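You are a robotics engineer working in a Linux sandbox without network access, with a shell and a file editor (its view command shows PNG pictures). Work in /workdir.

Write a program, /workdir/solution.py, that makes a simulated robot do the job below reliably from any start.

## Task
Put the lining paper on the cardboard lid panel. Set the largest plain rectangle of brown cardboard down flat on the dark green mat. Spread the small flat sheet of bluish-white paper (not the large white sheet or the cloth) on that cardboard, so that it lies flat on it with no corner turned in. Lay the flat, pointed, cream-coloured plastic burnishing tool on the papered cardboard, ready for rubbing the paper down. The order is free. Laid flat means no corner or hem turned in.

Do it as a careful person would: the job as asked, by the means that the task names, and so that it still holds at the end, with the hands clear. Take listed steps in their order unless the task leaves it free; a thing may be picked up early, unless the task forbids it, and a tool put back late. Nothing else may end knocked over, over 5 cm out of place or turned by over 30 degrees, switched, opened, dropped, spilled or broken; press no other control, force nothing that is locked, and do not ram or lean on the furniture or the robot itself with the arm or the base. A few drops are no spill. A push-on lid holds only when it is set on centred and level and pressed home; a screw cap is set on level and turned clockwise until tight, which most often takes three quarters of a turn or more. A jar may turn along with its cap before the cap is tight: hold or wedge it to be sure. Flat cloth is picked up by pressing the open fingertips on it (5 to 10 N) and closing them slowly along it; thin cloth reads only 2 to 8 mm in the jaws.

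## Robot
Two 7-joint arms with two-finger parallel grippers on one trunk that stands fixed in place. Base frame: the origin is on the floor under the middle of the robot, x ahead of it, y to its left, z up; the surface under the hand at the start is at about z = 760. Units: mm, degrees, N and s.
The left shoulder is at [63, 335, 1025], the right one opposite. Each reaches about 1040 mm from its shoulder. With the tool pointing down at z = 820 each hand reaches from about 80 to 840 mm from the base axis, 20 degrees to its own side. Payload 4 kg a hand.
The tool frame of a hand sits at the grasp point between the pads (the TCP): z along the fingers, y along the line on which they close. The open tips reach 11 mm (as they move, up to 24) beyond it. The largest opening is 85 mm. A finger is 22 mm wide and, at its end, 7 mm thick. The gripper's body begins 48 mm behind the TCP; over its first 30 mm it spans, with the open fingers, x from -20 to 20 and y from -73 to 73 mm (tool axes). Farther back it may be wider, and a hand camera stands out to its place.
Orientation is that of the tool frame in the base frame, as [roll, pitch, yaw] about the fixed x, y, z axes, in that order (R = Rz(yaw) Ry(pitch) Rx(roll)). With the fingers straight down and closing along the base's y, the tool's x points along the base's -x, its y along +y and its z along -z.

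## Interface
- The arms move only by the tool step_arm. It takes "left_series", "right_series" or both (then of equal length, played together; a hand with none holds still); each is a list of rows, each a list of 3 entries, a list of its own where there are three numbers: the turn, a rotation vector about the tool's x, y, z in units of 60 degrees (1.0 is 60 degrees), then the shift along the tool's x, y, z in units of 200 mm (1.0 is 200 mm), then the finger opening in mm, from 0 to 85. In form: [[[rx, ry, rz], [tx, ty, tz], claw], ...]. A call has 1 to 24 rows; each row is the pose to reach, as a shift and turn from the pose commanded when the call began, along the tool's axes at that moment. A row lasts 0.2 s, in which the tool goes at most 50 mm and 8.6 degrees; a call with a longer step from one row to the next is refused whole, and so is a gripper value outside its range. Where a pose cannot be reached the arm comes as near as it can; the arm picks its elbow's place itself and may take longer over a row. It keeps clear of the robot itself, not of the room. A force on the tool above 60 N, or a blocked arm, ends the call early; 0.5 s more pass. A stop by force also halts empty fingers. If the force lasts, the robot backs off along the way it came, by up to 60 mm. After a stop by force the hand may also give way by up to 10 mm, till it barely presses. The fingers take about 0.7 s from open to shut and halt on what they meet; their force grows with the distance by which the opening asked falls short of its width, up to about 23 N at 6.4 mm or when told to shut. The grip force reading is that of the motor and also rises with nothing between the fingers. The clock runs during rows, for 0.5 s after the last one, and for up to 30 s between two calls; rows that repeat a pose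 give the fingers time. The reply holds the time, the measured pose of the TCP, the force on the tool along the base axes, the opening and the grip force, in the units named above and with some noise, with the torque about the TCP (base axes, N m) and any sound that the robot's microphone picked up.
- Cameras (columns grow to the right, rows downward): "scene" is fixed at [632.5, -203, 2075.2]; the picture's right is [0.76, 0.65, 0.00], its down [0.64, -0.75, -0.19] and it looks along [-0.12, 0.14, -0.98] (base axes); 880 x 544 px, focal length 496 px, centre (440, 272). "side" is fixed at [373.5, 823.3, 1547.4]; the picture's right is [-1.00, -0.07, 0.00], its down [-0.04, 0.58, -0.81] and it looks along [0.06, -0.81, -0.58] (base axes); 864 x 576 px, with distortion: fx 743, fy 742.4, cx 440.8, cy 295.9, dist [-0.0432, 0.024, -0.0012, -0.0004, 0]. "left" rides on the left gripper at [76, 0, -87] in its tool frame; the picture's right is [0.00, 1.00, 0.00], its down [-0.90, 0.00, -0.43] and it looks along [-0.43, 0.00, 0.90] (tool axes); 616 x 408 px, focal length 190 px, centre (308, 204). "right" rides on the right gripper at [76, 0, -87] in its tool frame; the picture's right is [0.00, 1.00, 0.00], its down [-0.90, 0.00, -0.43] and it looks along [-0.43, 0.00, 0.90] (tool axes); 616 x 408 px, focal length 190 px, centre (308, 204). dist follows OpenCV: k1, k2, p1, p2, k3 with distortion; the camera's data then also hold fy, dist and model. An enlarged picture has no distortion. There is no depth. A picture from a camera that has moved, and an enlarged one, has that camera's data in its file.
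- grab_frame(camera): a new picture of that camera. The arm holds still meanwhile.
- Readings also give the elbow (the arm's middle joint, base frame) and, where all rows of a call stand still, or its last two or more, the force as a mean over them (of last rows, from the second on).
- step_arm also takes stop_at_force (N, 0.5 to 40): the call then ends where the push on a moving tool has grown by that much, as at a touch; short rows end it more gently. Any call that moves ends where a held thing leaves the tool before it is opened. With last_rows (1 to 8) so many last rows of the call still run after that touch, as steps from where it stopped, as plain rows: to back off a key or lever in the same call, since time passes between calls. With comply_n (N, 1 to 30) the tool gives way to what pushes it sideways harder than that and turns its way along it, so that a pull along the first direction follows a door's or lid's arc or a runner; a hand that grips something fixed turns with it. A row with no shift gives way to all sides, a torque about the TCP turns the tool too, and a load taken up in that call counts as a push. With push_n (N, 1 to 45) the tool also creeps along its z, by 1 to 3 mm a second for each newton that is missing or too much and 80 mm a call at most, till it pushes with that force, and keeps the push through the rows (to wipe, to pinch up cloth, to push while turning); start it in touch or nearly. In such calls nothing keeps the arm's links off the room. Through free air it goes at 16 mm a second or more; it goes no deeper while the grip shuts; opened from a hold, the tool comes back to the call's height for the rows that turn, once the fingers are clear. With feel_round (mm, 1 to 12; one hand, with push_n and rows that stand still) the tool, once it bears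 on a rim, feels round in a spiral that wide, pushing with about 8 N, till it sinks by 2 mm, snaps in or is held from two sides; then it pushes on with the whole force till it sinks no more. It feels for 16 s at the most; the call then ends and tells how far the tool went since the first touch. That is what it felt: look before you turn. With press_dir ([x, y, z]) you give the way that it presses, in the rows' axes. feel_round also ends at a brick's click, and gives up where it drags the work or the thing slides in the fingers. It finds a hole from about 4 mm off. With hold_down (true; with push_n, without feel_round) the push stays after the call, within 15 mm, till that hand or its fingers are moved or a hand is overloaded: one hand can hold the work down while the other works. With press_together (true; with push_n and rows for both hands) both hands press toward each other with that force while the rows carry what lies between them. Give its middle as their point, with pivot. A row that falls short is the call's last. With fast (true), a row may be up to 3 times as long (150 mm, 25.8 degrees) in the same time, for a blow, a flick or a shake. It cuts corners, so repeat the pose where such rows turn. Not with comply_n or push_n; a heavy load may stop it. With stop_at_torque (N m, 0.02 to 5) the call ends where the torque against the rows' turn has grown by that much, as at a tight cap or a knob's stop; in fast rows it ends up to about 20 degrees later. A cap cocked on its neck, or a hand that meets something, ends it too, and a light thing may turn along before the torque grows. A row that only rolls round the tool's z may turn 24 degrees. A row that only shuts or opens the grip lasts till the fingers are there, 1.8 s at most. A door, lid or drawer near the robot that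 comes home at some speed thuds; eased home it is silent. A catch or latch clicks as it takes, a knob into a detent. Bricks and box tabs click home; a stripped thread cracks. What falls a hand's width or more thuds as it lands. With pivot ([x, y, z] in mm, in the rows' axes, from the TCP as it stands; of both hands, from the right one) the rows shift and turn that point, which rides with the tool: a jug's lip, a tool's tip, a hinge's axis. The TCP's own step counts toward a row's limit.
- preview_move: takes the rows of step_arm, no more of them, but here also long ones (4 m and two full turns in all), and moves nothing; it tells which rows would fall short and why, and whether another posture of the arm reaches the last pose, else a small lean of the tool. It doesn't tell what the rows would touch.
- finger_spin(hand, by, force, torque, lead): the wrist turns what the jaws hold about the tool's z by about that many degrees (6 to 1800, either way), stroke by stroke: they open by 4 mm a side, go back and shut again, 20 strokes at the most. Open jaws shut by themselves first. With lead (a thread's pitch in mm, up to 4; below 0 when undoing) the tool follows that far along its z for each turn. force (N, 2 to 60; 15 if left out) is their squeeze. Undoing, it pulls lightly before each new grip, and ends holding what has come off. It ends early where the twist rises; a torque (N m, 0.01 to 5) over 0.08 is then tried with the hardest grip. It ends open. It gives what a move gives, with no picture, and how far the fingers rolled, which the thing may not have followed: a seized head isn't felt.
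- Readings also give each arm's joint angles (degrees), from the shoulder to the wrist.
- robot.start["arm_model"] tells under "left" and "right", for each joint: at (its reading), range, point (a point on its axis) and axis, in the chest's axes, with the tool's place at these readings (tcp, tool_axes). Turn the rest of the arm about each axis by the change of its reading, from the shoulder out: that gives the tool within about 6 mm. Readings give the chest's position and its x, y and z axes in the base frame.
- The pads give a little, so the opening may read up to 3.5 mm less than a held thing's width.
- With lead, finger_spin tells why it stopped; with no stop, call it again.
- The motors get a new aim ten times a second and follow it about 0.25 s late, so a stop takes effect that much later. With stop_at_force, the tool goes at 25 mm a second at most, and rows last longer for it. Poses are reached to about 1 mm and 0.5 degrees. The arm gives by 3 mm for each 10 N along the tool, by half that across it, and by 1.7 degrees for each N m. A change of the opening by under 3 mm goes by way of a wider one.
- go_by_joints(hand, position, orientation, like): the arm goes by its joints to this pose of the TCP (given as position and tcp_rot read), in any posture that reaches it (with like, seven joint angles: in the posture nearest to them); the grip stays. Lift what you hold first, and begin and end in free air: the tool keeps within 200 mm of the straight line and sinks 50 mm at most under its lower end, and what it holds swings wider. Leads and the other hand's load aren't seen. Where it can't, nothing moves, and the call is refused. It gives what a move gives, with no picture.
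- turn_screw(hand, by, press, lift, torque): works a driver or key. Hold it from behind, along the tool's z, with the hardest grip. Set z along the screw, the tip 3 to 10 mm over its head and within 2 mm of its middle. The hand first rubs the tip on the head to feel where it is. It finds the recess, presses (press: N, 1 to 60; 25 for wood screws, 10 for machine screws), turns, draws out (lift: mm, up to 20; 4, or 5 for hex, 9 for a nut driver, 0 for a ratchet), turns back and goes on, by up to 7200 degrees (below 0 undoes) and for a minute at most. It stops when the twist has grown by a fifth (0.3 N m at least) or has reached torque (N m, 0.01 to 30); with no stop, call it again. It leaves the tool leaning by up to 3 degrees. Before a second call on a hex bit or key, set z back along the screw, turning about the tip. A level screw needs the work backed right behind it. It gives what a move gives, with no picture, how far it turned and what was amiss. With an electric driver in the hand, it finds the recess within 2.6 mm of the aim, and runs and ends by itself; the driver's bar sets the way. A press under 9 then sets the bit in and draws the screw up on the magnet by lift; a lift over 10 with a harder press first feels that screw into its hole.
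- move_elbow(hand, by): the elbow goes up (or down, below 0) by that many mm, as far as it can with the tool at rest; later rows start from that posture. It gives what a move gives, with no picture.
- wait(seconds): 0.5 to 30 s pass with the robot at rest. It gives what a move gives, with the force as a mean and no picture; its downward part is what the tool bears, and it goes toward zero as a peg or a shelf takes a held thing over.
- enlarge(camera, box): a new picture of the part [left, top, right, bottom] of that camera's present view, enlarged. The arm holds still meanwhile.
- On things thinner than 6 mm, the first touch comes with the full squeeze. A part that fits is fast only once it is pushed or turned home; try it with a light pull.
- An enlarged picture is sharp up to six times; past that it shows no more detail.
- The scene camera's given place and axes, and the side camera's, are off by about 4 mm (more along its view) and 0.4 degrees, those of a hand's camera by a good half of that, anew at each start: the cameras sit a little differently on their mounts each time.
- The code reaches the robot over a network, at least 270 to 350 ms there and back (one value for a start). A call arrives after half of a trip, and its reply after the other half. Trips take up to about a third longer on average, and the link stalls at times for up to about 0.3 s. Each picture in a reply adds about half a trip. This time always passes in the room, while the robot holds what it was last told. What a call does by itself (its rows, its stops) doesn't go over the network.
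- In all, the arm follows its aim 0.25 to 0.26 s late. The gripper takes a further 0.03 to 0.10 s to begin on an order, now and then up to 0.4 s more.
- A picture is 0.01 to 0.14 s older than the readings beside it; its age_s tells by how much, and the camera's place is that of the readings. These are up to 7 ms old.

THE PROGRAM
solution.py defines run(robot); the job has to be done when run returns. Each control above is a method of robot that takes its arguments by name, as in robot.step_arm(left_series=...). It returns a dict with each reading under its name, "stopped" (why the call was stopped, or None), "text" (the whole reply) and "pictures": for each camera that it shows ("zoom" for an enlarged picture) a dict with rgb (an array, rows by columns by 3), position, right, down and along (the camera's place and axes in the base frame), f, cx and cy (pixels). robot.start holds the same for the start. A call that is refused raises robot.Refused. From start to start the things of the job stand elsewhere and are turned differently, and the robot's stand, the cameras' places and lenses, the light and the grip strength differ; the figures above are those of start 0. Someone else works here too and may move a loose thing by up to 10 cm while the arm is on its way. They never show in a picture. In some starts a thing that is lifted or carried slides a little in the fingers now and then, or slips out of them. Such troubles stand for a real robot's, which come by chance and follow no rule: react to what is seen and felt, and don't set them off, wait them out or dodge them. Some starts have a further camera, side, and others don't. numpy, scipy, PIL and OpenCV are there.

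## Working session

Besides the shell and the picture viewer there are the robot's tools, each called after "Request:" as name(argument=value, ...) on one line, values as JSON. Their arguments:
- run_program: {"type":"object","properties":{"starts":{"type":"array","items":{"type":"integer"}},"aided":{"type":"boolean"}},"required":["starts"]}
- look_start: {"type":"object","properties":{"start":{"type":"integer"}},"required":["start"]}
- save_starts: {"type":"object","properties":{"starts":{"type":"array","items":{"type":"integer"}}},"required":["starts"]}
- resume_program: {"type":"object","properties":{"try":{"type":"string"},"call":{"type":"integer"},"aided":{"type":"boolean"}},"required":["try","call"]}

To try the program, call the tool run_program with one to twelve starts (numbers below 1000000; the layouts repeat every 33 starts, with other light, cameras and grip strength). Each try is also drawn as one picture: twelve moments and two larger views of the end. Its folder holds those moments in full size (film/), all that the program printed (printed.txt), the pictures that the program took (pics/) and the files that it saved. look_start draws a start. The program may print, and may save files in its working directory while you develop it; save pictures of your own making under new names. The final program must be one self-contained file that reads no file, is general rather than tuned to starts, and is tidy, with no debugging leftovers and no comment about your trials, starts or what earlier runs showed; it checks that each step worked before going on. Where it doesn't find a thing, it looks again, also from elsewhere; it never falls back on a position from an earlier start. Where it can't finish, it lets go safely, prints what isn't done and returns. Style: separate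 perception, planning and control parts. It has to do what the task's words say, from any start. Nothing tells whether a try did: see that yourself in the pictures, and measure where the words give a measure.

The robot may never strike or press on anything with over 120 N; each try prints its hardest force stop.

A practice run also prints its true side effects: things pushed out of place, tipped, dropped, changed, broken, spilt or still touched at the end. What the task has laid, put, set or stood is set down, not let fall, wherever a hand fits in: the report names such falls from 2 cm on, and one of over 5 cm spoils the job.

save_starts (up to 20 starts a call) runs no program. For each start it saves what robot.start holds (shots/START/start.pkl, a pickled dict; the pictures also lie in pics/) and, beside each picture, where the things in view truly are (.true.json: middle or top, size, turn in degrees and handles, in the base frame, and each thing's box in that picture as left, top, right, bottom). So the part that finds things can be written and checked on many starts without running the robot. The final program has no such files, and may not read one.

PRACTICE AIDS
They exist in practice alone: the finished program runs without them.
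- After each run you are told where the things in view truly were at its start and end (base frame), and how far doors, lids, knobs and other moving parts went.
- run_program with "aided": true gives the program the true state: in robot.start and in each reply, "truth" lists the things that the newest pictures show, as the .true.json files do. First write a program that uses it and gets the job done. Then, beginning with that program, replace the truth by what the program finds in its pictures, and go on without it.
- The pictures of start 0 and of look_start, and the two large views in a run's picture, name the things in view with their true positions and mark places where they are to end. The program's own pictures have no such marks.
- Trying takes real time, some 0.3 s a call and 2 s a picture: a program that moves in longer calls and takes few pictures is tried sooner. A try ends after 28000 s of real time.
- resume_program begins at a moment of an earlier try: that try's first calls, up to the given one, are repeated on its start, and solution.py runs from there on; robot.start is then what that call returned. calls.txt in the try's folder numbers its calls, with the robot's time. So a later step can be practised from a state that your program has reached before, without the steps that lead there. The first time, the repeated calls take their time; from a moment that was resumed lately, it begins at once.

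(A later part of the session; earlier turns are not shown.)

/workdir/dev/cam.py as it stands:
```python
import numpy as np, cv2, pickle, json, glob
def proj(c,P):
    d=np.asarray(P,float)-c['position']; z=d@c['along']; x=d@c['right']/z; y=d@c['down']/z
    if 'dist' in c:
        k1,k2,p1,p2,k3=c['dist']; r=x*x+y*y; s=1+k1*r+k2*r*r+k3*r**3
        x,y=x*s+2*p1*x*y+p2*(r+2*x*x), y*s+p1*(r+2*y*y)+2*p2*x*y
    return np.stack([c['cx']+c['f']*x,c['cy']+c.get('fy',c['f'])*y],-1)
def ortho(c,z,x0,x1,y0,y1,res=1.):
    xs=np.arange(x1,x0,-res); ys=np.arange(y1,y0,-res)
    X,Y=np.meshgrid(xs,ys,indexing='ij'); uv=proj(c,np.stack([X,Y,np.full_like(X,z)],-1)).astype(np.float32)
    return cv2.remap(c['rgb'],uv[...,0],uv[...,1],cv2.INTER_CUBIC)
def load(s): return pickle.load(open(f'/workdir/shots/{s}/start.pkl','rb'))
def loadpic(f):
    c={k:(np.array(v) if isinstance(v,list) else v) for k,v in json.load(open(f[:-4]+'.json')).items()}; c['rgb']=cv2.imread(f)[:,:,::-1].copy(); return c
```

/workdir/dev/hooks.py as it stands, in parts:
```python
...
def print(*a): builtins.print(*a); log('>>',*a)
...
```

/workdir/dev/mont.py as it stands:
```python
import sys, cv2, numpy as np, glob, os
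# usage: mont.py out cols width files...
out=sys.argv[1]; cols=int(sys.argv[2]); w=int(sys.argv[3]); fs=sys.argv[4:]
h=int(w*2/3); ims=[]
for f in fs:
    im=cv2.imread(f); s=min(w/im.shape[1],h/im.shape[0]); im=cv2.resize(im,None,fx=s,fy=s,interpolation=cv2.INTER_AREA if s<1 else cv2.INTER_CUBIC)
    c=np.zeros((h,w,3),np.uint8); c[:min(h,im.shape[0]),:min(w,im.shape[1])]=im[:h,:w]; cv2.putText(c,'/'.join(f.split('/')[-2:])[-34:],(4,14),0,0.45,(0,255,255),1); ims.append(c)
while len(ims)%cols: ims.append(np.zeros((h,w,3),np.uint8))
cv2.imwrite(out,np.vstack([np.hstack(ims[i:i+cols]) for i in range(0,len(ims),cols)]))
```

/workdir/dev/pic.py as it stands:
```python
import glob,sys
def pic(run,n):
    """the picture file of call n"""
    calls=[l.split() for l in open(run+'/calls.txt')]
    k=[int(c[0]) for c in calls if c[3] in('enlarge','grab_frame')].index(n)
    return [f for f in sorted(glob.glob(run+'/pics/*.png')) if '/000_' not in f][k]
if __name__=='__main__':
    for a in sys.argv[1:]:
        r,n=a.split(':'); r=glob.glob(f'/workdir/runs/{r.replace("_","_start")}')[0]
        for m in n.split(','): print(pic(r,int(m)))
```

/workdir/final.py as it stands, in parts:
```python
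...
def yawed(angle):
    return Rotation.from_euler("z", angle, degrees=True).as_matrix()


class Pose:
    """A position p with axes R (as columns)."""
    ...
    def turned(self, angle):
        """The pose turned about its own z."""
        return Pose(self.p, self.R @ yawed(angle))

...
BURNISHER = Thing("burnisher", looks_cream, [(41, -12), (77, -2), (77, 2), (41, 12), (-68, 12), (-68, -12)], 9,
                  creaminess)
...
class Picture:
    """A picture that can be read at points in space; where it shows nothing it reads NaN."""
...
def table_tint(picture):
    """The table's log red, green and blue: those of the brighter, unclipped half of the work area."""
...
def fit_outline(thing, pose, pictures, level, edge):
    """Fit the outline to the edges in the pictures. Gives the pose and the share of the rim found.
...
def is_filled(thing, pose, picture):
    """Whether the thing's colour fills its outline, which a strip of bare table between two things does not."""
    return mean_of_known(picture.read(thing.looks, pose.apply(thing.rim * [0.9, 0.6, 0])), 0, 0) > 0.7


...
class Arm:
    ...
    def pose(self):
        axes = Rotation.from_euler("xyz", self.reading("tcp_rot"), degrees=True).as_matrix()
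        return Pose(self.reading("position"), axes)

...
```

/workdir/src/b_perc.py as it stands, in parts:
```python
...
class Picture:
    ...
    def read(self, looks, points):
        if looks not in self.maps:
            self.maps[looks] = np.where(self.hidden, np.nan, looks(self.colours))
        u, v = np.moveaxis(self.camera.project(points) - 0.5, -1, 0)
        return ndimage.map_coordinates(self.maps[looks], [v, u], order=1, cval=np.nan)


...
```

Request:
run_program(starts=[80,81,82,83,86,90,91,92,93,94,73,78])

```text
start 80: the program ran to its end; ended at 693 s after 451 calls; force stops 0; side effects: none; picture: runs/018_start80/film.png
truly, at the start (base frame, mm): lid panel middle [469.0, 280.0, 909.0], turned 0.0 degrees; craft mat middle [779.0, -13.0, 764.0], turned -90.0 degrees; lining paper middle [460.0, -50.0, 760.0]; lid panel top [469.0, 280.0, 911.0], turned 0.0 degrees; burnisher middle [326.0, -201.0, 764.0], turned 67.0 degrees; keepsake box lid middle [497.0, 280.0, 888.0], turned to -0.0 degrees (shut 0.0, open 110.0); keepsake box middle [501.0, 280.0, 822.0], turned -90.0 degrees; keepsake box drawer middle [483.0, 280.0, 782.0], slid to -0.0 (shut 0.0, open 95.0); foam strip middle [614.0, 37.0, 761.0], turned 84.0 degrees
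truly, at the end (base frame, mm): lid panel middle [749.0, -58.0, 767.0], turned -91.0 degrees; craft mat middle [779.0, -13.0, 764.0], turned -90.0 degrees; lining paper middle [740.0, -62.0, 769.0]; lid panel top [749.0, -58.0, 768.0], turned -91.0 degrees; burnisher middle [326.0, -201.0, 764.0], turned 67.0 degrees; bow middle [489.0, -312.0, 765.0], turned -95.0 degrees; keepsake box lid middle [497.0, 280.0, 888.0], turned to -0.0 degrees (shut 0.0, open 110.0); foam strip middle [614.0, 37.0, 761.0], turned 84.0 degrees; glue bottle cap middle [300.0, -500.0, 915.0], turned -90.0 degrees; lime paint cap middle [604.0, -377.0, 806.0], turned 140.0 degrees; cardboard offcut middle [649.0, -309.0, 761.0], turned -90.0 degrees; white paint cap middle [632.0, -379.0, 824.0], turned 130.0 degrees; paint bottle middle [604.0, -377.0, 784.0], turned 140.0 degrees; keepsake box middle [501.0, 280.0, 822.0], turned -90.0 degrees; alcohol bottle cap middle [510.0, -490.0, 863.0], turned -100.0 degrees; pen middle [559.0, -414.0, 763.0], turned 164.0 degrees
truly, parts that move: keepsake box lid turns from 0 (shut) to 110 (open) degrees: -0 at the start, -0 to -0 on the way, -0 at the end; keepsake box drawer slides from 0 (shut) to 95 (open) mm: -0 at the start, -0 to -0 on the way, 0 at the end
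Trouble: the burnisher has moved.
Trouble: the burnisher has moved.
Trouble: the burnisher has moved.
Trouble: the burnisher has moved.
Trouble: the burnisher has moved.
Trouble: the burnisher has moved.
Trouble: the burnisher has moved.
Trouble: the burnisher has moved.
Trouble: the burnisher has moved.
Trouble: the burnisher has moved.
Trouble: the burnisher has moved.
Trouble: the burnisher has moved.
Trouble: the burnisher has moved.
Trouble: the burnisher has moved.
Trouble: the burnisher has moved.
Trouble: the burnisher has moved.
Trouble: the burnisher has moved.
Trouble: the burnisher has moved.
Not done: lay the burnisher on the paper

start 81: the program ran to its end; ended at 249 s after 125 calls; force stops 0; side effects: none; picture: runs/018_start81/film.png
truly, at the start (base frame, mm): lid panel middle [519.0, 180.0, 909.0], turned 0.0 degrees; craft mat middle [829.0, -114.0, 764.0], turned -90.0 degrees; lining paper middle [510.0, -150.0, 760.0]; lid panel top [519.0, 180.0, 911.0], turned 0.0 degrees; burnisher middle [355.0, -337.0, 764.0], turned -96.0 degrees; keepsake box lid middle [547.0, 180.0, 888.0], turned to -0.0 degrees (shut 0.0, open 110.0); keepsake box middle [551.0, 180.0, 822.0], turned -90.0 degrees
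truly, at the end (base frame, mm): lid panel middle [810.0, -170.0, 767.0], turned -91.0 degrees; craft mat middle [829.0, -114.0, 764.0], turned -90.0 degrees; lining paper middle [815.0, -171.0, 769.0]; lid panel top [810.0, -170.0, 768.0], turned -91.0 degrees; burnisher middle [823.0, -166.0, 773.0], turned 45.0 degrees; foam strip middle [664.0, -63.0, 761.0], turned 84.0 degrees; straightedge middle [746.0, -339.0, 761.0], turned 174.0 degrees; desk pad middle [857.0, -113.0, 768.0], turned -90.0 degrees; cardboard offcut middle [699.0, -409.0, 761.0], turned -90.0 degrees; glitter lid middle [921.0, -380.0, 829.0], turned -90.0 degrees; white paint cap middle [682.0, -479.0, 824.0], turned 130.0 degrees; trinket box middle [921.0, -375.0, 797.0], turned -90.0 degrees; lime paint cap middle [654.0, -477.0, 806.0], turned 140.0 degrees; paint bottle middle [682.0, -479.0, 793.0], turned 130.0 degrees; red lid middle [787.0, -494.0, 826.0], turned -90.0 degrees; paint bottle middle [654.0, -477.0, 784.0], turned 140.0 degrees
truly, parts that move: keepsake box lid turns from 0 (shut) to 110 (open) degrees: -0 at the start, -0 to -0 on the way, -0 at the end; punch lever turns from 0 (shut) to 26 (open) degrees: -0 at the start, -0 to -0 on the way, -0 at the end; keepsake box drawer slides from 0 (shut) to 95 (open) mm: -0 at the start, -0 to -0 on the way, 0 at the end
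Done: the panel is on the mat, the paper on the panel and the burnisher on the paper.

start 82: the program ran to its end; ended at 237 s after 119 calls; force stops 0; side effects: none; picture: runs/018_start82/film.png
truly, at the start (base frame, mm): lid panel middle [519.0, 230.0, 909.0], turned 0.0 degrees; craft mat middle [829.0, -64.0, 764.0], turned -90.0 degrees; lining paper middle [510.0, -100.0, 760.0]; lid panel top [519.0, 230.0, 911.0], turned 0.0 degrees; burnisher middle [466.0, -374.0, 764.0], turned 77.0 degrees; keepsake box lid middle [547.0, 230.0, 888.0], turned to -0.0 degrees (shut 0.0, open 110.0); keepsake box middle [551.0, 230.0, 822.0], turned -90.0 degrees; keepsake box drawer middle [533.0, 230.0, 782.0], slid to -0.0 (shut 0.0, open 95.0)
truly, at the end (base frame, mm): lid panel middle [811.0, -107.0, 767.0], turned -90.0 degrees; craft mat middle [829.0, -64.0, 764.0], turned -90.0 degrees; lining paper middle [811.0, -116.0, 769.0]; lid panel top [811.0, -107.0, 768.0], turned -90.0 degrees; burnisher middle [814.0, -111.0, 773.0], turned 50.0 degrees; foam strip middle [664.0, -13.0, 761.0], turned 84.0 degrees; straightedge middle [746.0, -289.0, 761.0], turned 174.0 degrees; desk pad middle [857.0, -63.0, 768.0], turned -90.0 degrees; cardboard offcut middle [699.0, -359.0, 761.0], turned -90.0 degrees; glitter lid middle [921.0, -330.0, 829.0], turned -90.0 degrees; white paint cap middle [682.0, -429.0, 824.0], turned 130.0 degrees; lime paint cap middle [654.0, -427.0, 806.0], turned 140.0 degrees; trinket box middle [921.0, -325.0, 797.0], turned -90.0 degrees; paint bottle middle [682.0, -429.0, 793.0], turned 130.0 degrees; red lid middle [787.0, -444.0, 826.0], turned -90.0 degrees; paint bottle middle [654.0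, -427.0, 784.0], turned 140.0 degrees
truly, parts that move: keepsake box lid turns from 0 (shut) to 110 (open) degrees: -0 at the start, -0 to -0 on the way, -0 at the end; keepsake box drawer slides from 0 (shut) to 95 (open) mm: -0 at the start, -0 to -0 on the way, 0 at the end; punch lever turns from 0 (shut) to 26 (open) degrees: -0 at the start, -0 to -0 on the way, -0 at the end
Done: the panel is on the mat, the paper on the panel and the burnisher on the paper.

start 83: the program ran to its end; ended at 272 s after 141 calls; force stops 0; side effects: none; picture: runs/018_start83/film.png
truly, at the start (base frame, mm): lid panel middle [519.0, 230.0, 909.0], turned 0.0 degrees; craft mat middle [829.0, -64.0, 764.0], turned -90.0 degrees; lining paper middle [510.0, -100.0, 760.0]; lid panel top [519.0, 230.0, 911.0], turned 0.0 degrees; burnisher middle [317.0, -312.0, 764.0], turned -35.0 degrees; keepsake box lid middle [547.0, 230.0, 888.0], turned to -0.0 degrees (shut 0.0, open 110.0); keepsake box middle [551.0, 230.0, 822.0], turned -90.0 degrees; keepsake box drawer middle [533.0, 230.0, 782.0], slid to -0.0 (shut 0.0, open 95.0); foam strip middle [664.0, -13.0, 761.0], turned 84.0 degrees; bow middle [539.0, -362.0, 765.0], turned -95.0 degrees
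truly, at the end (base frame, mm): lid panel middle [813.0, -94.0, 767.0], turned -91.0 degrees; craft mat middle [829.0, -64.0, 764.0], turned -90.0 degrees; lining paper middle [813.0, -89.0, 769.0]; lid panel top [813.0, -94.0, 768.0], turned -91.0 degrees; burnisher middle [812.0, -102.0, 773.0], turned -135.0 degrees; foam strip middle [664.0, -13.0, 761.0], turned 84.0 degrees; desk pad middle [857.0, -63.0, 768.0], turned -90.0 degrees; straightedge middle [746.0, -289.0, 761.0], turned 174.0 degrees; cardboard offcut middle [699.0, -359.0, 761.0], turned -90.0 degrees; glitter lid middle [921.0, -330.0, 829.0], turned -90.0 degrees; white paint cap middle [682.0, -429.0, 824.0], turned 130.0 degrees; trinket box middle [921.0, -325.0, 797.0], turned -90.0 degrees; lime paint cap middle [654.0, -427.0, 806.0], turned 140.0 degrees; paint bottle middle [682.0, -429.0, 793.0], turned 130.0 degrees; red lid middle [787.0, -444.0, 826.0], turned -90.0 degrees; paint bottle middle [654.0, -427.0, 784.0], turned 140.0 degrees
truly, parts that move: keepsake box lid turns from 0 (shut) to 110 (open) degrees: -0 at the start, -0 to -0 on the way, -0 at the end; keepsake box drawer slides from 0 (shut) to 95 (open) mm: -0 at the start, -0 to -0 on the way, 0 at the end; punch lever turns from 0 (shut) to 26 (open) degrees: -0 at the start, -0 to -0 on the way, -0 at the end
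Trouble: the burnisher is not seen where it should be.
Done: the panel is on the mat, the paper on the panel and the burnisher on the paper.

start 86: the program ran to its end; ended at 235 s after 116 calls; force stops 0; side effects: none; picture: runs/018_start86/film.png
truly, at the start (base frame, mm): lid panel middle [569.0, 230.0, 909.0], turned 0.0 degrees; craft mat middle [879.0, -63.0, 764.0], turned -90.0 degrees; lining paper middle [560.0, -100.0, 760.0]; lid panel top [569.0, 230.0, 911.0], turned 0.0 degrees; burnisher middle [499.0, -376.0, 764.0], turned 79.0 degrees; keepsake box lid middle [597.0, 230.0, 888.0], turned to -0.0 degrees (shut 0.0, open 110.0); keepsake box middle [601.0, 230.0, 822.0], turned -90.0 degrees; keepsake box drawer middle [583.0, 230.0, 782.0], slid to -0.0 (shut 0.0, open 95.0)
truly, at the end (base frame, mm): lid panel middle [854.0, -102.0, 767.0], turned -90.0 degrees; craft mat middle [879.0, -63.0, 764.0], turned -90.0 degrees; lining paper middle [850.0, -103.0, 769.0]; lid panel top [854.0, -102.0, 768.0], turned -90.0 degrees; burnisher middle [850.0, -99.0, 773.0], turned 48.0 degrees; foam strip middle [714.0, -13.0, 761.0], turned 84.0 degrees; straightedge middle [796.0, -289.0, 761.0], turned 174.0 degrees; desk pad middle [907.0, -62.0, 768.0], turned -90.0 degrees; cardboard offcut middle [749.0, -359.0, 761.0], turned -90.0 degrees; glitter lid middle [971.0, -330.0, 829.0], turned -90.0 degrees; white paint cap middle [732.0, -429.0, 824.0], turned 130.0 degrees; lime paint cap middle [704.0, -427.0, 806.0], turned 140.0 degrees; trinket box middle [971.0, -324.0, 797.0], turned -90.0 degrees; paint bottle middle [732.0, -429.0, 793.0], turned 130.0 degrees; bow middle [589.0, -362.0, 765.0],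 turned -95.0 degrees; paint bottle middle [704.0, -427.0, 784.0], turned 140.0 degrees
truly, parts that move: keepsake box lid turns from 0 (shut) to 110 (open) degrees: -0 at the start, -0 to -0 on the way, -0 at the end; keepsake box drawer slides from 0 (shut) to 95 (open) mm: -0 at the start, -0 to -0 on the way, 0 at the end
Done: the panel is on the mat, the paper on the panel and the burnisher on the paper.

start 90: the program ran to its end; ended at 245 s after 119 calls; force stops 0; side effects: none; picture: runs/018_start90/film.png
truly, at the start (base frame, mm): lid panel middle [469.0, 230.0, 909.0], turned 0.0 degrees; craft mat middle [779.0, -64.0, 764.0], turned -90.0 degrees; lining paper middle [460.0, -100.0, 760.0]; lid panel top [469.0, 230.0, 911.0], turned 0.0 degrees; burnisher middle [260.0, -231.0, 764.0], turned 174.0 degrees; keepsake box lid middle [497.0, 230.0, 888.0], turned to -0.0 degrees (shut 0.0, open 110.0); keepsake box middle [501.0, 230.0, 822.0], turned -90.0 degrees; keepsake box drawer middle [483.0, 230.0, 782.0], slid to -0.0 (shut 0.0, open 95.0); foam strip middle [614.0, -13.0, 761.0], turned 84.0 degrees; bow middle [489.0, -362.0, 765.0], turned -95.0 degrees
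truly, at the end (base frame, mm): lid panel middle [754.0, -108.0, 767.0], turned -90.0 degrees; craft mat middle [779.0, -64.0, 764.0], turned -90.0 degrees; lining paper middle [755.0, -110.0, 769.0]; lid panel top [754.0, -108.0, 768.0], turned -90.0 degrees; burnisher middle [759.0, -111.0, 773.0], turned 48.0 degrees; foam strip middle [614.0, -13.0, 761.0], turned 84.0 degrees; straightedge middle [696.0, -289.0, 761.0], turned 174.0 degrees; desk pad middle [807.0, -63.0, 768.0], turned -90.0 degrees; cardboard offcut middle [649.0, -359.0, 761.0], turned -90.0 degrees; glitter lid middle [871.0, -330.0, 829.0], turned -90.0 degrees; white paint cap middle [632.0, -429.0, 824.0], turned 130.0 degrees; lime paint cap middle [604.0, -427.0, 806.0], turned 140.0 degrees; trinket box middle [871.0, -325.0, 797.0], turned -90.0 degrees; paint bottle middle [632.0, -429.0, 793.0], turned 130.0 degrees; red lid middle [737.0, -444.0, 826.0], turned -90.0 degrees; paint bottle middle [604.0, -427.0, 784.0], turned 140.0 degrees
truly, parts that move: keepsake box lid turns from 0 (shut) to 110 (open) degrees: -0 at the start, -0 to -0 on the way, -0 at the end; keepsake box drawer slides from 0 (shut) to 95 (open) mm: -0 at the start, -0 to -0 on the way, 0 at the end; punch lever turns from 0 (shut) to 26 (open) degrees: -0 at the start, -0 to -0 on the way, -0 at the end
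Done: the panel is on the mat, the paper on the panel and the burnisher on the paper.

start 91: the program ran to its end; ended at 253 s after 118 calls; force stops 0; side effects: none; picture: runs/018_start91/film.png
truly, at the start (base frame, mm): lid panel middle [519.0, 280.0, 909.0], turned 0.0 degrees; craft mat middle [829.0, -14.0, 764.0], turned -90.0 degrees; lining paper middle [510.0, -50.0, 760.0]; lid panel top [519.0, 280.0, 911.0], turned 0.0 degrees; burnisher middle [447.0, -367.0, 764.0], turned -107.0 degrees; keepsake box lid middle [547.0, 280.0, 888.0], turned to -0.0 degrees (shut 0.0, open 110.0); keepsake box middle [551.0, 280.0, 822.0], turned -90.0 degrees; keepsake box drawer middle [533.0, 280.0, 782.0], slid to -0.0 (shut 0.0, open 95.0)
truly, at the end (base frame, mm): lid panel middle [813.0, -77.0, 767.0], turned -90.0 degrees; craft mat middle [829.0, -14.0, 764.0], turned -90.0 degrees; lining paper middle [814.0, -80.0, 769.0]; lid panel top [813.0, -77.0, 768.0], turned -90.0 degrees; burnisher middle [818.0, -81.0, 773.0], turned 50.0 degrees; straightedge middle [746.0, -239.0, 761.0], turned 174.0 degrees; foam strip middle [664.0, 37.0, 761.0], turned 84.0 degrees; desk pad middle [857.0, -13.0, 768.0], turned -90.0 degrees; cardboard offcut middle [699.0, -309.0, 761.0], turned -90.0 degrees; glitter lid middle [921.0, -280.0, 829.0], turned -90.0 degrees; white paint cap middle [682.0, -379.0, 824.0], turned 130.0 degrees; lime paint cap middle [654.0, -377.0, 806.0], turned 140.0 degrees; trinket box middle [921.0, -275.0, 797.0], turned -90.0 degrees; red lid middle [787.0, -394.0, 826.0], turned -90.0 degrees; paint bottle middle [682.0, -379.0, 793.0], turned 130.0 degrees; paint bottle middle [654.0, -377.0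, 784.0], turned 140.0 degrees
truly, parts that move: keepsake box lid turns from 0 (shut) to 110 (open) degrees: -0 at the start, -0 to -0 on the way, -0 at the end; keepsake box drawer slides from 0 (shut) to 95 (open) mm: -0 at the start, -0 to -0 on the way, 0 at the end
Done: the panel is on the mat, the paper on the panel and the burnisher on the paper.

start 92: the program ran to its end; ended at 295 s after 156 calls; force stops 0; side effects: none; picture: runs/018_start92/film.png
truly, at the start (base frame, mm): lid panel middle [469.0, 230.0, 909.0], turned 0.0 degrees; craft mat middle [779.0, -64.0, 764.0], turned -90.0 degrees; lining paper middle [461.0, -100.0, 760.0]; lid panel top [469.0, 230.0, 911.0], turned 0.0 degrees; burnisher middle [407.0, -178.0, 765.0], turned 179.0 degrees; keepsake box lid middle [497.0, 230.0, 888.0], turned to -0.0 degrees (shut 0.0, open 110.0); foam strip middle [614.0, -13.0, 761.0], turned 84.0 degrees; keepsake box middle [501.0, 230.0, 822.0], turned -90.0 degrees; keepsake box drawer middle [483.0, 230.0, 782.0], slid to -0.0 (shut 0.0, open 95.0)
truly, at the end (base frame, mm): lid panel middle [767.0, -101.0, 767.0], turned -90.0 degrees; craft mat middle [779.0, -64.0, 764.0], turned -90.0 degrees; lining paper middle [773.0, -99.0, 769.0]; lid panel top [767.0, -101.0, 768.0], turned -90.0 degrees; burnisher middle [782.0, -92.0, 773.0], turned 47.0 degrees; foam strip middle [614.0, -13.0, 761.0], turned 84.0 degrees; desk pad middle [807.0, -63.0, 768.0], turned -90.0 degrees; straightedge middle [696.0, -289.0, 761.0], turned 174.0 degrees; glitter lid middle [871.0, -330.0, 829.0], turned -90.0 degrees; cardboard offcut middle [649.0, -359.0, 761.0], turned -90.0 degrees; trinket box middle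 [871.0, -325.0, 797.0], turned -90.0 degrees; white paint cap middle [632.0, -429.0, 824.0], turned 130.0 degrees; lime paint cap middle [604.0, -427.0, 806.0], turned 140.0 degrees; red lid middle [737.0, -444.0, 826.0], turned -90.0 degrees; paint bottle middle [632.0, -429.0, 793.0], turned 130.0 degrees; paint bottle middle [604.0, -427.0, 784.0], turned 140.0 degrees
truly, parts that move: keepsake box lid turns from 0 (shut) to 110 (open) degrees: -0 at the start, -0 to -0 on the way, -0 at the end; keepsake box drawer slides from 0 (shut) to 95 (open) mm: -0 at the start, -0 to -0 on the way, 0 at the end; punch lever turns from 0 (shut) to 26 (open) degrees: -0 at the start, -0 to -0 on the way, -0 at the end
Done: the panel is on the mat, the paper on the panel and the burnisher on the paper.

start 93: the program ran to its end; ended at 238 s after 116 calls; force stops 0; side effects: none; picture: runs/018_start93/film.png
truly, at the start (base frame, mm): lid panel middle [469.0, 280.0, 909.0], turned 0.0 degrees; craft mat middle [779.0, -14.0, 764.0], turned -90.0 degrees; lining paper middle [460.0, -50.0, 760.0]; lid panel top [469.0, 280.0, 911.0], turned 0.0 degrees; burnisher middle [338.0, -230.0, 764.0], turned 113.0 degrees; keepsake box lid middle [497.0, 280.0, 888.0], turned to -0.0 degrees (shut 0.0, open 110.0); keepsake box middle [501.0, 280.0, 822.0], turned -90.0 degrees; keepsake box drawer middle [483.0, 280.0, 782.0], slid to -0.0 (shut 0.0, open 95.0); foam strip middle [614.0, 37.0, 761.0], turned 84.0 degrees
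truly, at the end (base frame, mm): lid panel middle [753.0, -48.0, 767.0], turned -90.0 degrees; craft mat middle [779.0, -14.0, 764.0], turned -90.0 degrees; lining paper middle [749.0, -54.0, 769.0]; lid panel top [753.0, -48.0, 768.0], turned -90.0 degrees; burnisher middle [749.0, -53.0, 773.0], turned 47.0 degrees; foam strip middle [614.0, 37.0, 761.0], turned 84.0 degrees; straightedge middle [696.0, -239.0, 761.0], turned 174.0 degrees; desk pad middle [807.0, -13.0, 768.0], turned -90.0 degrees; cardboard offcut middle [649.0, -309.0, 761.0], turned -90.0 degrees; glitter lid middle [871.0, -280.0, 829.0], turned -90.0 degrees; white paint cap middle [632.0, -379.0, 824.0], turned 130.0 degrees; lime paint cap middle [604.0, -377.0, 806.0], turned 140.0 degrees; trinket box middle [871.0, -275.0, 797.0], turned -90.0 degrees; paint bottle middle [632.0, -379.0, 793.0], turned 130.0 degrees; keepsake box lid middle [497.0, 280.0, 888.0], turned to -0.0 degrees (shut 0.0, open 110.0); bow middle [489.0, -312.0, 765.0], turned -95.0 degrees
truly, parts that move: keepsake box lid turns from 0 (shut) to 110 (open) degrees: -0 at the start, -0 to -0 on the way, -0 at the end; keepsake box drawer slides from 0 (shut) to 95 (open) mm: -0 at the start, -0 to -0 on the way, 0 at the end
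Done: the panel is on the mat, the paper on the panel and the burnisher on the paper.

start 94: the program ran to its end; ended at 252 s after 141 calls; force stops 0; side effects: none; picture: runs/018_start94/film.png
truly, at the start (base frame, mm): lid panel middle [469.0, 180.0, 909.0], turned 0.0 degrees; craft mat middle [779.0, -114.0, 764.0], turned -90.0 degrees; lining paper middle [460.0, -150.0, 760.0]; lid panel top [469.0, 180.0, 911.0], turned 0.0 degrees; burnisher middle [426.0, -312.0, 764.0], turned -79.0 degrees; keepsake box lid middle [497.0, 180.0, 888.0], turned to -0.0 degrees (shut 0.0, open 110.0); keepsake box middle [501.0, 180.0, 822.0], turned -90.0 degrees; keepsake box drawer middle [483.0, 180.0, 782.0], slid to -0.0 (shut 0.0, open 95.0)
truly, at the end (base frame, mm): lid panel middle [753.0, -155.0, 767.0], turned -90.0 degrees; craft mat middle [779.0, -114.0, 764.0], turned -90.0 degrees; lining paper middle [756.0, -157.0, 769.0]; lid panel top [753.0, -155.0, 768.0], turned -90.0 degrees; burnisher middle [763.0, -154.0, 773.0], turned 49.0 degrees; foam strip middle [614.0, -63.0, 761.0], turned 84.0 degrees; straightedge middle [696.0, -339.0, 761.0], turned 174.0 degrees; desk pad middle [807.0, -113.0, 768.0], turned -90.0 degrees; cardboard offcut middle [649.0, -409.0, 761.0], turned -90.0 degrees; glitter lid middle [871.0, -380.0, 829.0], turned -90.0 degrees; white paint cap middle [632.0, -479.0, 824.0], turned 130.0 degrees; trinket box middle [871.0, -375.0, 797.0], turned -90.0 degrees; lime paint cap middle [604.0, -477.0, 806.0], turned 140.0 degrees; paint bottle middle [632.0, -479.0, 793.0], turned 130.0 degrees; red lid middle [737.0, -494.0, 826.0], turned -90.0 degrees; paint bottle middle [604.0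, -477.0, 784.0], turned 140.0 degrees
truly, parts that move: keepsake box lid turns from 0 (shut) to 110 (open) degrees: -0 at the start, -0 to -0 on the way, -0 at the end; keepsake box drawer slides from 0 (shut) to 95 (open) mm: -0 at the start, -0 to -0 on the way, 0 at the end; punch lever turns from 0 (shut) to 26 (open) degrees: -0 at the start, -0 to -0 on the way, -0 at the end
Done: the panel is on the mat, the paper on the panel and the burnisher on the paper.

start 73: the program ran to its end; ended at 300 s after 159 calls; force stops 0; side effects: none; picture: runs/018_start73/film.png
truly, at the start (base frame, mm): lid panel middle [469.0, 280.0, 909.0], turned 0.0 degrees; craft mat middle [779.0, -14.0, 764.0], turned -90.0 degrees; lining paper middle [460.0, -50.0, 760.0]; lid panel top [469.0, 280.0, 911.0], turned 0.0 degrees; burnisher middle [409.0, -198.0, 764.0], turned -76.0 degrees; keepsake box lid middle [497.0, 280.0, 888.0], turned to -0.0 degrees (shut 0.0, open 110.0); keepsake box middle [501.0, 280.0, 822.0], turned -90.0 degrees; keepsake box drawer middle [483.0, 280.0, 782.0], slid to -0.0 (shut 0.0, open 95.0); foam strip middle [614.0, 37.0, 761.0], turned 84.0 degrees
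truly, at the end (base frame, mm): lid panel middle [762.0, -49.0, 767.0], turned -88.0 degrees; craft mat middle [779.0, -14.0, 764.0], turned -90.0 degrees; lining paper middle [761.0, -51.0, 769.0]; lid panel top [762.0, -49.0, 768.0], turned -88.0 degrees; burnisher middle [765.0, -46.0, 773.0], turned 50.0 degrees; foam strip middle [614.0, 37.0, 761.0], turned 84.0 degrees; straightedge middle [696.0, -239.0, 761.0], turned 174.0 degrees; desk pad middle [807.0, -13.0, 768.0], turned -90.0 degrees; cardboard offcut middle [649.0, -309.0, 761.0], turned -90.0 degrees; glitter lid middle [871.0, -280.0, 829.0], turned -90.0 degrees; white paint cap middle [632.0, -379.0, 824.0], turned 130.0 degrees; trinket box middle [871.0, -275.0, 797.0], turned -90.0 degrees; lime paint cap middle [604.0, -377.0, 806.0], turned 140.0 degrees; keepsake box lid middle [497.0, 280.0, 888.0], turned to -0.0 degrees (shut 0.0, open 110.0); paint bottle middle [632.0, -379.0, 793.0], turned 130.0 degrees; red lid middle [737.0, -394.0, 826.0], turned -90.0 degrees
truly, parts that move: keepsake box lid turns from 0 (shut) to 110 (open) degrees: -0 at the start, -0 to -0 on the way, -0 at the end; keepsake box drawer slides from 0 (shut) to 95 (open) mm: -0 at the start, -0 to -0 on the way, 0 at the end
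Done: the panel is on the mat, the paper on the panel and the burnisher on the paper.

start 78: the program ran to its end; ended at 239 s after 118 calls; force stops 0; side effects: none; picture: runs/018_start78/film.png
truly, at the start (base frame, mm): lid panel middle [519.0, 230.0, 909.0], turned 0.0 degrees; craft mat middle [829.0, -64.0, 764.0], turned -90.0 degrees; lining paper middle [510.0, -100.0, 760.0]; lid panel top [519.0, 230.0, 911.0], turned 0.0 degrees; burnisher middle [284.0, -255.0, 764.0], turned -74.0 degrees; keepsake box lid middle [547.0, 230.0, 888.0], turned to -0.0 degrees (shut 0.0, open 110.0); keepsake box middle [551.0, 230.0, 822.0], turned -90.0 degrees; keepsake box drawer middle [533.0, 230.0, 782.0], slid to -0.0 (shut 0.0, open 95.0)
truly, at the end (base frame, mm): lid panel middle [808.0, -103.0, 767.0], turned -90.0 degrees; craft mat middle [829.0, -64.0, 764.0], turned -90.0 degrees; lining paper middle [811.0, -101.0, 769.0]; lid panel top [808.0, -103.0, 768.0], turned -90.0 degrees; burnisher middle [815.0, -96.0, 773.0], turned 48.0 degrees; foam strip middle [664.0, -13.0, 761.0], turned 84.0 degrees; desk pad middle [857.0, -63.0, 768.0], turned -90.0 degrees; straightedge middle [746.0, -289.0, 761.0], turned 174.0 degrees; cardboard offcut middle [699.0, -359.0, 761.0], turned -90.0 degrees; glitter lid middle [921.0, -330.0, 829.0], turned -90.0 degrees; white paint cap middle [682.0, -429.0, 824.0], turned 130.0 degrees; trinket box middle [921.0, -325.0, 797.0], turned -90.0 degrees; lime paint cap middle [654.0, -427.0, 806.0], turned 140.0 degrees; paint bottle middle [682.0, -429.0, 793.0], turned 130.0 degrees; red lid middle [787.0, -444.0, 826.0], turned -90.0 degrees; paint bottle middle [654.0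, -427.0, 784.0], turned 140.0 degrees
truly, parts that move: keepsake box lid turns from 0 (shut) to 110 (open) degrees: -0 at the start, -0 to -0 on the way, -0 at the end; keepsake box drawer slides from 0 (shut) to 95 (open) mm: -0 at the start, -0 to -0 on the way, 0 at the end; punch lever turns from 0 (shut) to 26 (open) degrees: -0 at the start, -0 to -0 on the way, -0 at the end
Done: the panel is on the mat, the paper on the panel and the burnisher on the paper.
```

```bash
cd /workdir && cp solution.py /workdir/dev/sol_018.py; sed -n '88,135p' runs/018_start80/calls.txt | cut -c1-100; ls runs/018_start80/pics/*.png | sed -n '25,60p' | xargs -n1 basename | tr '\n' ' '
```

```text
88 196.5 s go_by_joints
89 199.1 s step_arm
90 199.5 s enlarge
91 200.2 s enlarge
92 203.0 s step_arm
93 203.3 s enlarge
94 204.1 s grab_frame
95 204.7 s grab_frame
96 205.2 s grab_frame
97 205.9 s preview_move
98 210.9 s step_arm
99 211.2 s enlarge
100 213.4 s step_arm
101 214.4 s step_arm
102 214.8 s grab_frame
103 215.4 s grab_frame
104 216.0 s grab_frame
105 216.8 s enlarge
106 217.6 s enlarge
107 219.1 s enlarge
108 219.8 s enlarge
109 220.8 s enlarge
110 221.5 s enlarge
111 224.1 s enlarge
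112 229.6 s step_arm
113 230.0 s enlarge
114 230.8 s grab_frame
115 231.3 s grab_frame
116 231.9 s grab_frame
117 232.6 s preview_move
118 237.6 s step_arm
119 238.0 s enlarge
120 240.1 s step_arm
121 241.2 s step_arm
122 241.6 s grab_frame
123 242.2 s grab_frame
124 242.7 s grab_frame
125 243.5 s enlarge
126 244.3 s enlarge
127 245.8 s enlarge
128 246.4 s enlarge
129 247.5 s enlarge
130 248.1 s enlarge
131 250.5 s enlarge
132 256.1 s step_arm
133 256.4 s enlarge
134 257.2 s grab_frame
135 257.8 s grab_frame
061_left.png 062_scene.png 063_right.png 064_left.png 065_scene.png 066_zoom.png 069_zoom.png 079_zoom.png 080_zoom.png 098_zoom.png 113_zoom.png 114_zoom.png 116_zoom.png 117_right.png 118_left.png 119_scene.png 122_zoom.png 125_right.png 126_left.png 127_scene.png 128_zoom.png 129_zoom.png 130_zoom.png 131_zoom.png 132_zoom.png 133_zoom.png 134_zoom.png 137_zoom.png 138_right.png 139_left.png 140_scene.png 143_zoom.png 146_right.png 147_left.png 148_scene.png 149_zoom.png 
```

```bash
cd /workdir && P=runs/018_start80/pics; python3 dev/mont.py /tmp/m.png 3 520 $P/116_zoom.png $P/122_zoom.png $P/117_right.png $P/133_zoom.png $P/137_zoom.png $P/143_zoom.png; cat > /tmp/t.py <<'E'
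import sys; sys.path[:0]=['/workdir','/workdir/dev']
from final import *
from cam import loadpic
np.set_printoptions(precision=1,suppress=True)
run='/workdir/runs/018_start80'
t=table_tint(Picture('right',loadpic(run+'/pics/000_right.png'),(0,0,0),[]))
edge=Pose([250,0,760])
true=Pose([326,-201,764.5],yawed(67))@Pose([-4.5,0,0])
print('true',true.p)
for n in (116,122,137,143):
    P=Picture('right',loadpic(f'{run}/pics/{n}_zoom.png'),t,[])
    print(n,P.camera.pose.p,P.camera.pose.R[:,2],P.camera.size,P.camera.f)
    for g in (true,true.turned(180)):
        p,s=fit_outline(BURNISHER,g,[P],True,edge); print('   ',p.p,round(p.yaw,1),round(s,2))
E
python3 /tmp/t.py
```

```text
true [ 324.2 -205.1  764.5]
116 [ 381.4 -169.9 1091.3] [-0.4 -0.2 -0.9] [616 408] 588.1
    [ 319.1 -203.   764.5] 66.6 1.0
    [ 314.4 -213.9  764.5] -113.4 0.81
122 [ 349.9 -139.6 1103.1] [-0.  0. -1.] [616 408] 641.6
    [ 329.5 -204.8  764.5] 66.7 1.0
    [ 325.9 -213.1  764.5] -113.0 0.76
137 [ 395.2 -173.  1093. ] [-0.4 -0.2 -0.9] [616 408] 601.8
    [ 319.1 -202.7  764.5] 66.6 1.0
    [ 314.3 -213.7  764.5] -113.4 0.82
143 [ 347.7 -140.8 1104.1] [ 0.  0. -1.] [616 408] 636.3
    [ 329.5 -204.6  764.5] 66.8 1.0
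    [ 325.3 -214.4  764.5] -113.3 0.79
```

View /tmp/m.png

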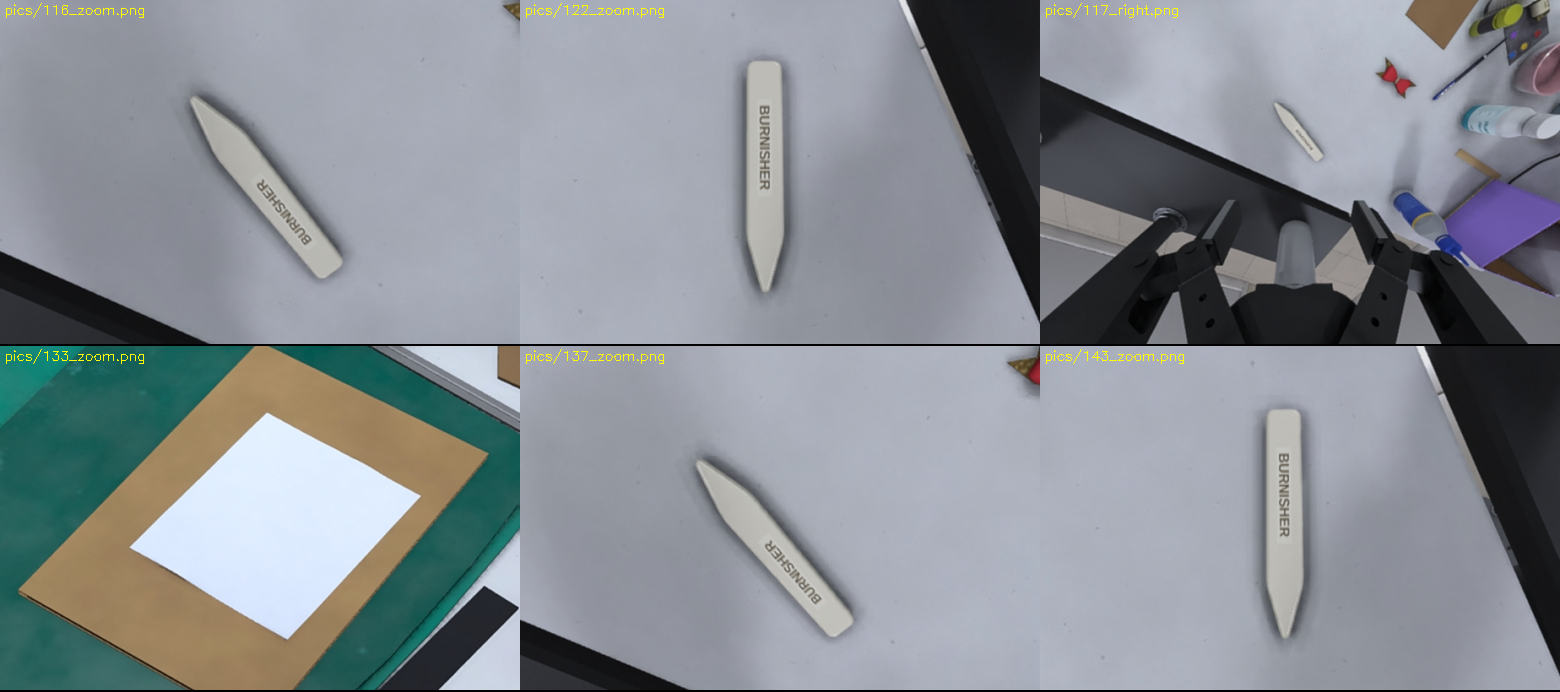

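```bash
cd /workdir && python3 - <<'E'
import sys; sys.path[:0]=['/workdir/dev']
from pic import pic
run='/workdir/runs/018_start83'
for l in open(run+'/calls.txt').read().splitlines()[88:]:
    c=l.split(); print(c[0],c[1],c[3],pic(run,int(c[0]))[-13:] if c[3] in('enlarge','grab_frame') else '',end=' | ')
E
```

```text
89 188.3 step_arm  | 90 190.4 step_arm  | 91 196.7 go_by_joints  | 92 199.2 step_arm  | 93 199.6 enlarge /117_zoom.png | 94 200.2 enlarge /118_zoom.png | 95 204.2 step_arm  | 96 204.5 enlarge /120_zoom.png | 97 205.3 enlarge /121_zoom.png | 98 206.1 grab_frame 122_right.png | 99 206.7 grab_frame /123_left.png | 100 207.2 grab_frame 124_scene.png | 101 207.9 preview_move  | 102 211.3 step_arm  | 103 211.7 enlarge /127_zoom.png | 104 214.8 step_arm  | 105 215.8 step_arm  | 106 216.3 grab_frame 130_right.png | 107 216.8 grab_frame /131_left.png | 108 217.4 grab_frame 132_scene.png | 109 218.2 enlarge /133_zoom.png | 110 218.9 enlarge /134_zoom.png | 111 220.5 enlarge /135_zoom.png | 112 221.1 enlarge /136_zoom.png | 113 222.0 enlarge /137_zoom.png | 114 222.7 enlarge /138_zoom.png | 115 225.1 enlarge /139_zoom.png | 116 225.8 enlarge /140_zoom.png | 117 230.3 step_arm  | 118 230.7 enlarge /143_zoom.png | 119 231.5 grab_frame 144_right.png | 120 232.1 grab_frame /145_left.png | 121 232.6 grab_frame 146_scene.png | 122 233.3 preview_move  | 123 239.5 step_arm  | 124 239.9 enlarge /149_zoom.png | 125 242.8 step_arm  | 126 243.2 enlarge /151_zoom.png | 127 244.8 step_arm  | 128 247.1 step_arm  | 129 248.2 step_arm  | 130 250.1 step_arm  | 131 252.7 step_arm  | 132 257.4 step_arm  | 133 259.9 step_arm  | 134 263.4 step_arm  | 135 264.6 step_arm  | 136 265.8 step_arm  | 137 268.1 step_arm  | 138 270.0 step_arm  | 139 270.3 enlarge /166_zoom.png | 140 271.0 enlarge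 /167_zoom.png | 141 271.6 enlarge /168_zoom.png | 
```

```bash
cd /workdir && P=runs/018_start83/pics; python3 dev/mont.py /tmp/m.png 3 520 $P/120_zoom.png $P/121_zoom.png $P/127_zoom.png $P/122_right.png $P/143_zoom.png $P/149_zoom.png $P/139_zoom.png $P/140_zoom.png $P/123_left.png; cat > /tmp/t.py <<'E'
import sys; sys.path[:0]=['/workdir','/workdir/dev']
from final import *
from cam import loadpic
np.set_printoptions(precision=1,suppress=True)
run='/workdir/runs/018_start83'
edge=Pose([300,0,760])
true=Pose([317,-312,764.5],yawed(-35))@Pose([-4.5,0,0])
print('true',true.p)
for n,c in ((120,'right'),(121,'left'),(121,'right'),(127,'right'),(143,'right'),(149,'right')):
    t=table_tint(Picture(c,loadpic(run+f'/pics/000_{c}.png'),(0,0,0),[]))
    P=Picture(c,loadpic(f'{run}/pics/{n}_zoom.png'),t,[])
    print(n,P.camera.pose.p,P.camera.pose.R[:,2],P.camera.size,P.camera.f)
    for g in (true,true.turned(180)):
        p,s=fit_outline(BURNISHER,g,[P],True,edge); print('   ',p.p,round(p.yaw,1),round(s,2),is_filled(BURNISHER,p,P))
E
python3 /tmp/t.py
```

```text
true [ 313.3 -309.4  764.5]
120 [ 655.9 -506.1 1095.6] [-0.1  0.  -1. ] [616 408] 753.7
    [ 313.3 -309.4  764.5] -35.0 0.0 False
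    [ 313.3 -309.4  764.5] 145.0 0.0 False
121 [ 475.9  487.8 1294.5] [ 0.2 -0.3 -0.9] [616 408] 2218.0
    [ 313.3 -309.4  764.5] -35.0 0.0 False
    [ 313.3 -309.4  764.5] 145.0 0.0 False
121 [ 475.9  487.8 1294.5] [ 0.2 -0.3 -0.9] [616 408] 2218.0
    [ 313.3 -309.4  764.5] -35.0 0.0 False
    [ 313.3 -309.4  764.5] 145.0 0.0 False
127 [ 691.8 -455.8 1102.8] [-0.  0. -1.] [616 408] 636.3
    [ 313.3 -309.4  764.5] -35.0 0.0 False
    [ 313.3 -309.4  764.5] 145.0 0.0 False
143 [ 386.6 -321.  1092.7] [-0.4 -0.  -0.9] [616 408] 601.8
    [ 312.4 -306.8  764.5] -35.5 1.0 True
    [ 302.8 -300.   764.5] 144.4 0.82 True
149 [ 364.1 -345.  1103.6] [ 0. -0. -1.] [616 408] 636.3
    [ 313.  -309.7  764.5] -35.3 1.0 True
    [ 302.7 -302.4  764.5] 144.7 0.82 True
```

View /tmp/m.png

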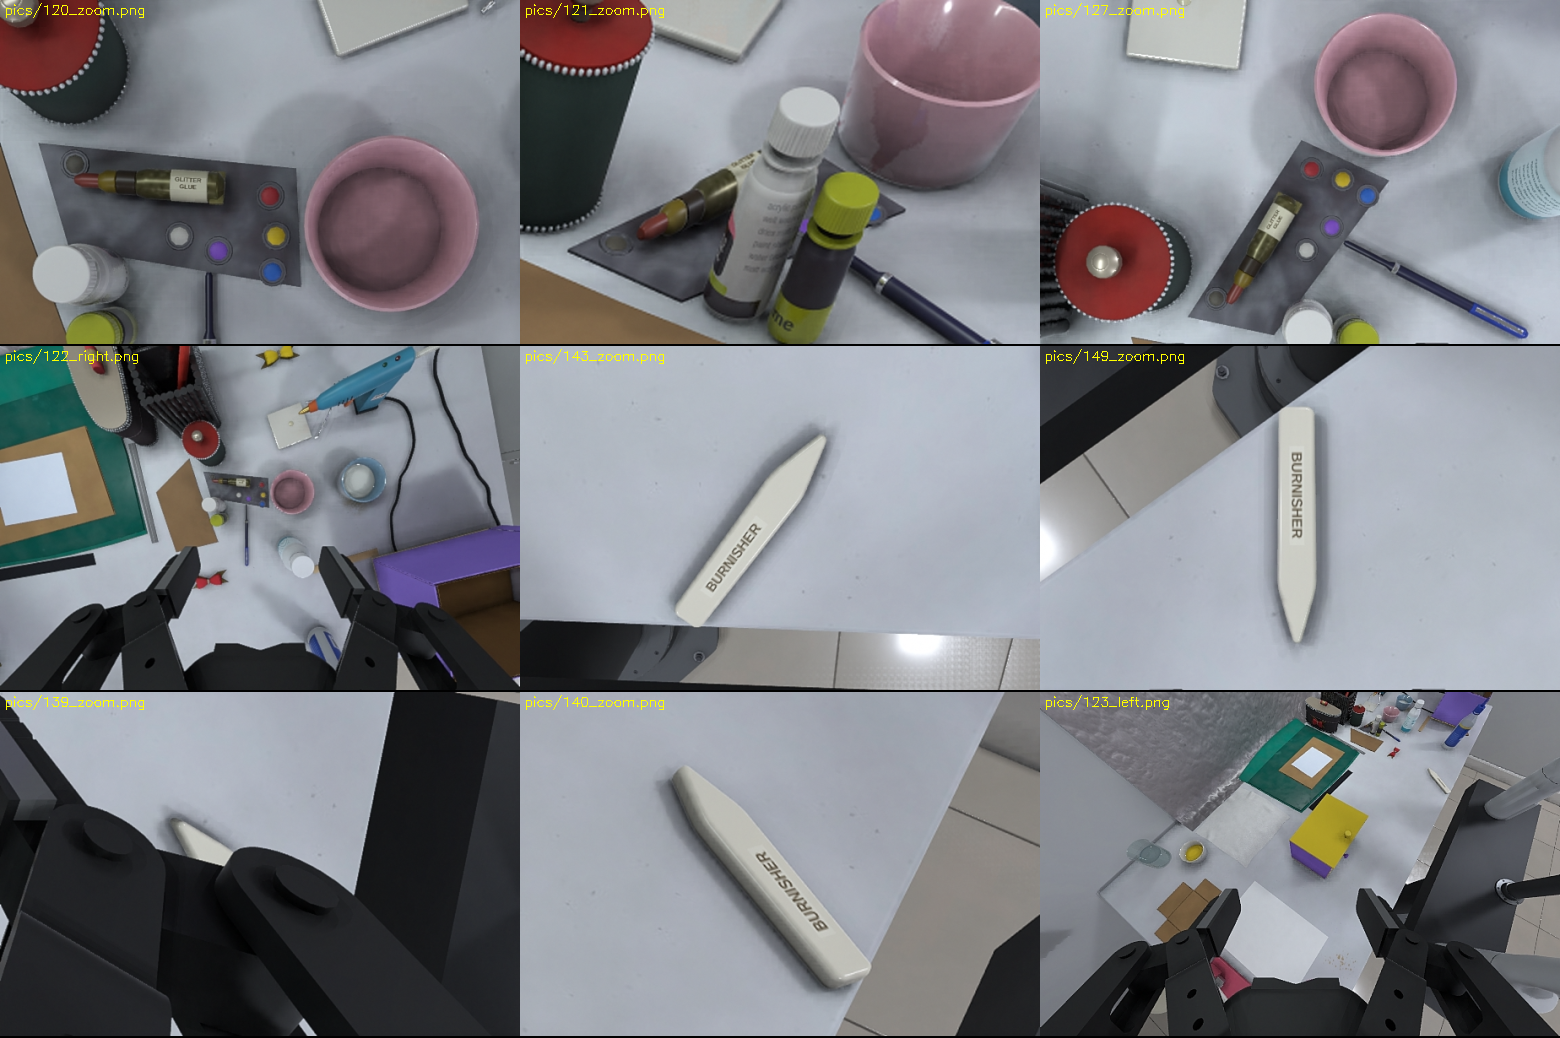

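```bash
cd /workdir && python3 - <<'E'
import sys,json; sys.path[:0]=['/workdir/dev']
from pic import pic
run='/workdir/runs/018_start83'
for l in open(run+'/calls.txt').read().splitlines()[:66]:
    c=l.split()
    if c[3] in('enlarge','grab_frame'): print(c[0],pic(run,int(c[0]))[-13:],end=' | ')
E
```

```text
1 001_right.png | 2 /002_left.png | 3 003_scene.png | 4 /004_zoom.png | 5 /005_zoom.png | 6 /006_zoom.png | 7 /007_zoom.png | 8 /008_zoom.png | 9 /009_zoom.png | 10 /011_zoom.png | 11 /012_zoom.png | 12 /013_zoom.png | 15 /018_zoom.png | 21 /026_zoom.png | 23 /029_zoom.png | 24 /030_zoom.png | 26 /032_zoom.png | 43 /056_zoom.png | 44 /057_zoom.png | 47 /061_zoom.png | 48 062_right.png | 49 /063_left.png | 50 064_scene.png | 51 065_right.png | 52 /066_left.png | 53 067_scene.png | 54 /068_zoom.png | 55 /069_zoom.png | 56 /070_zoom.png | 57 /071_zoom.png | 59 /074_zoom.png | 
```

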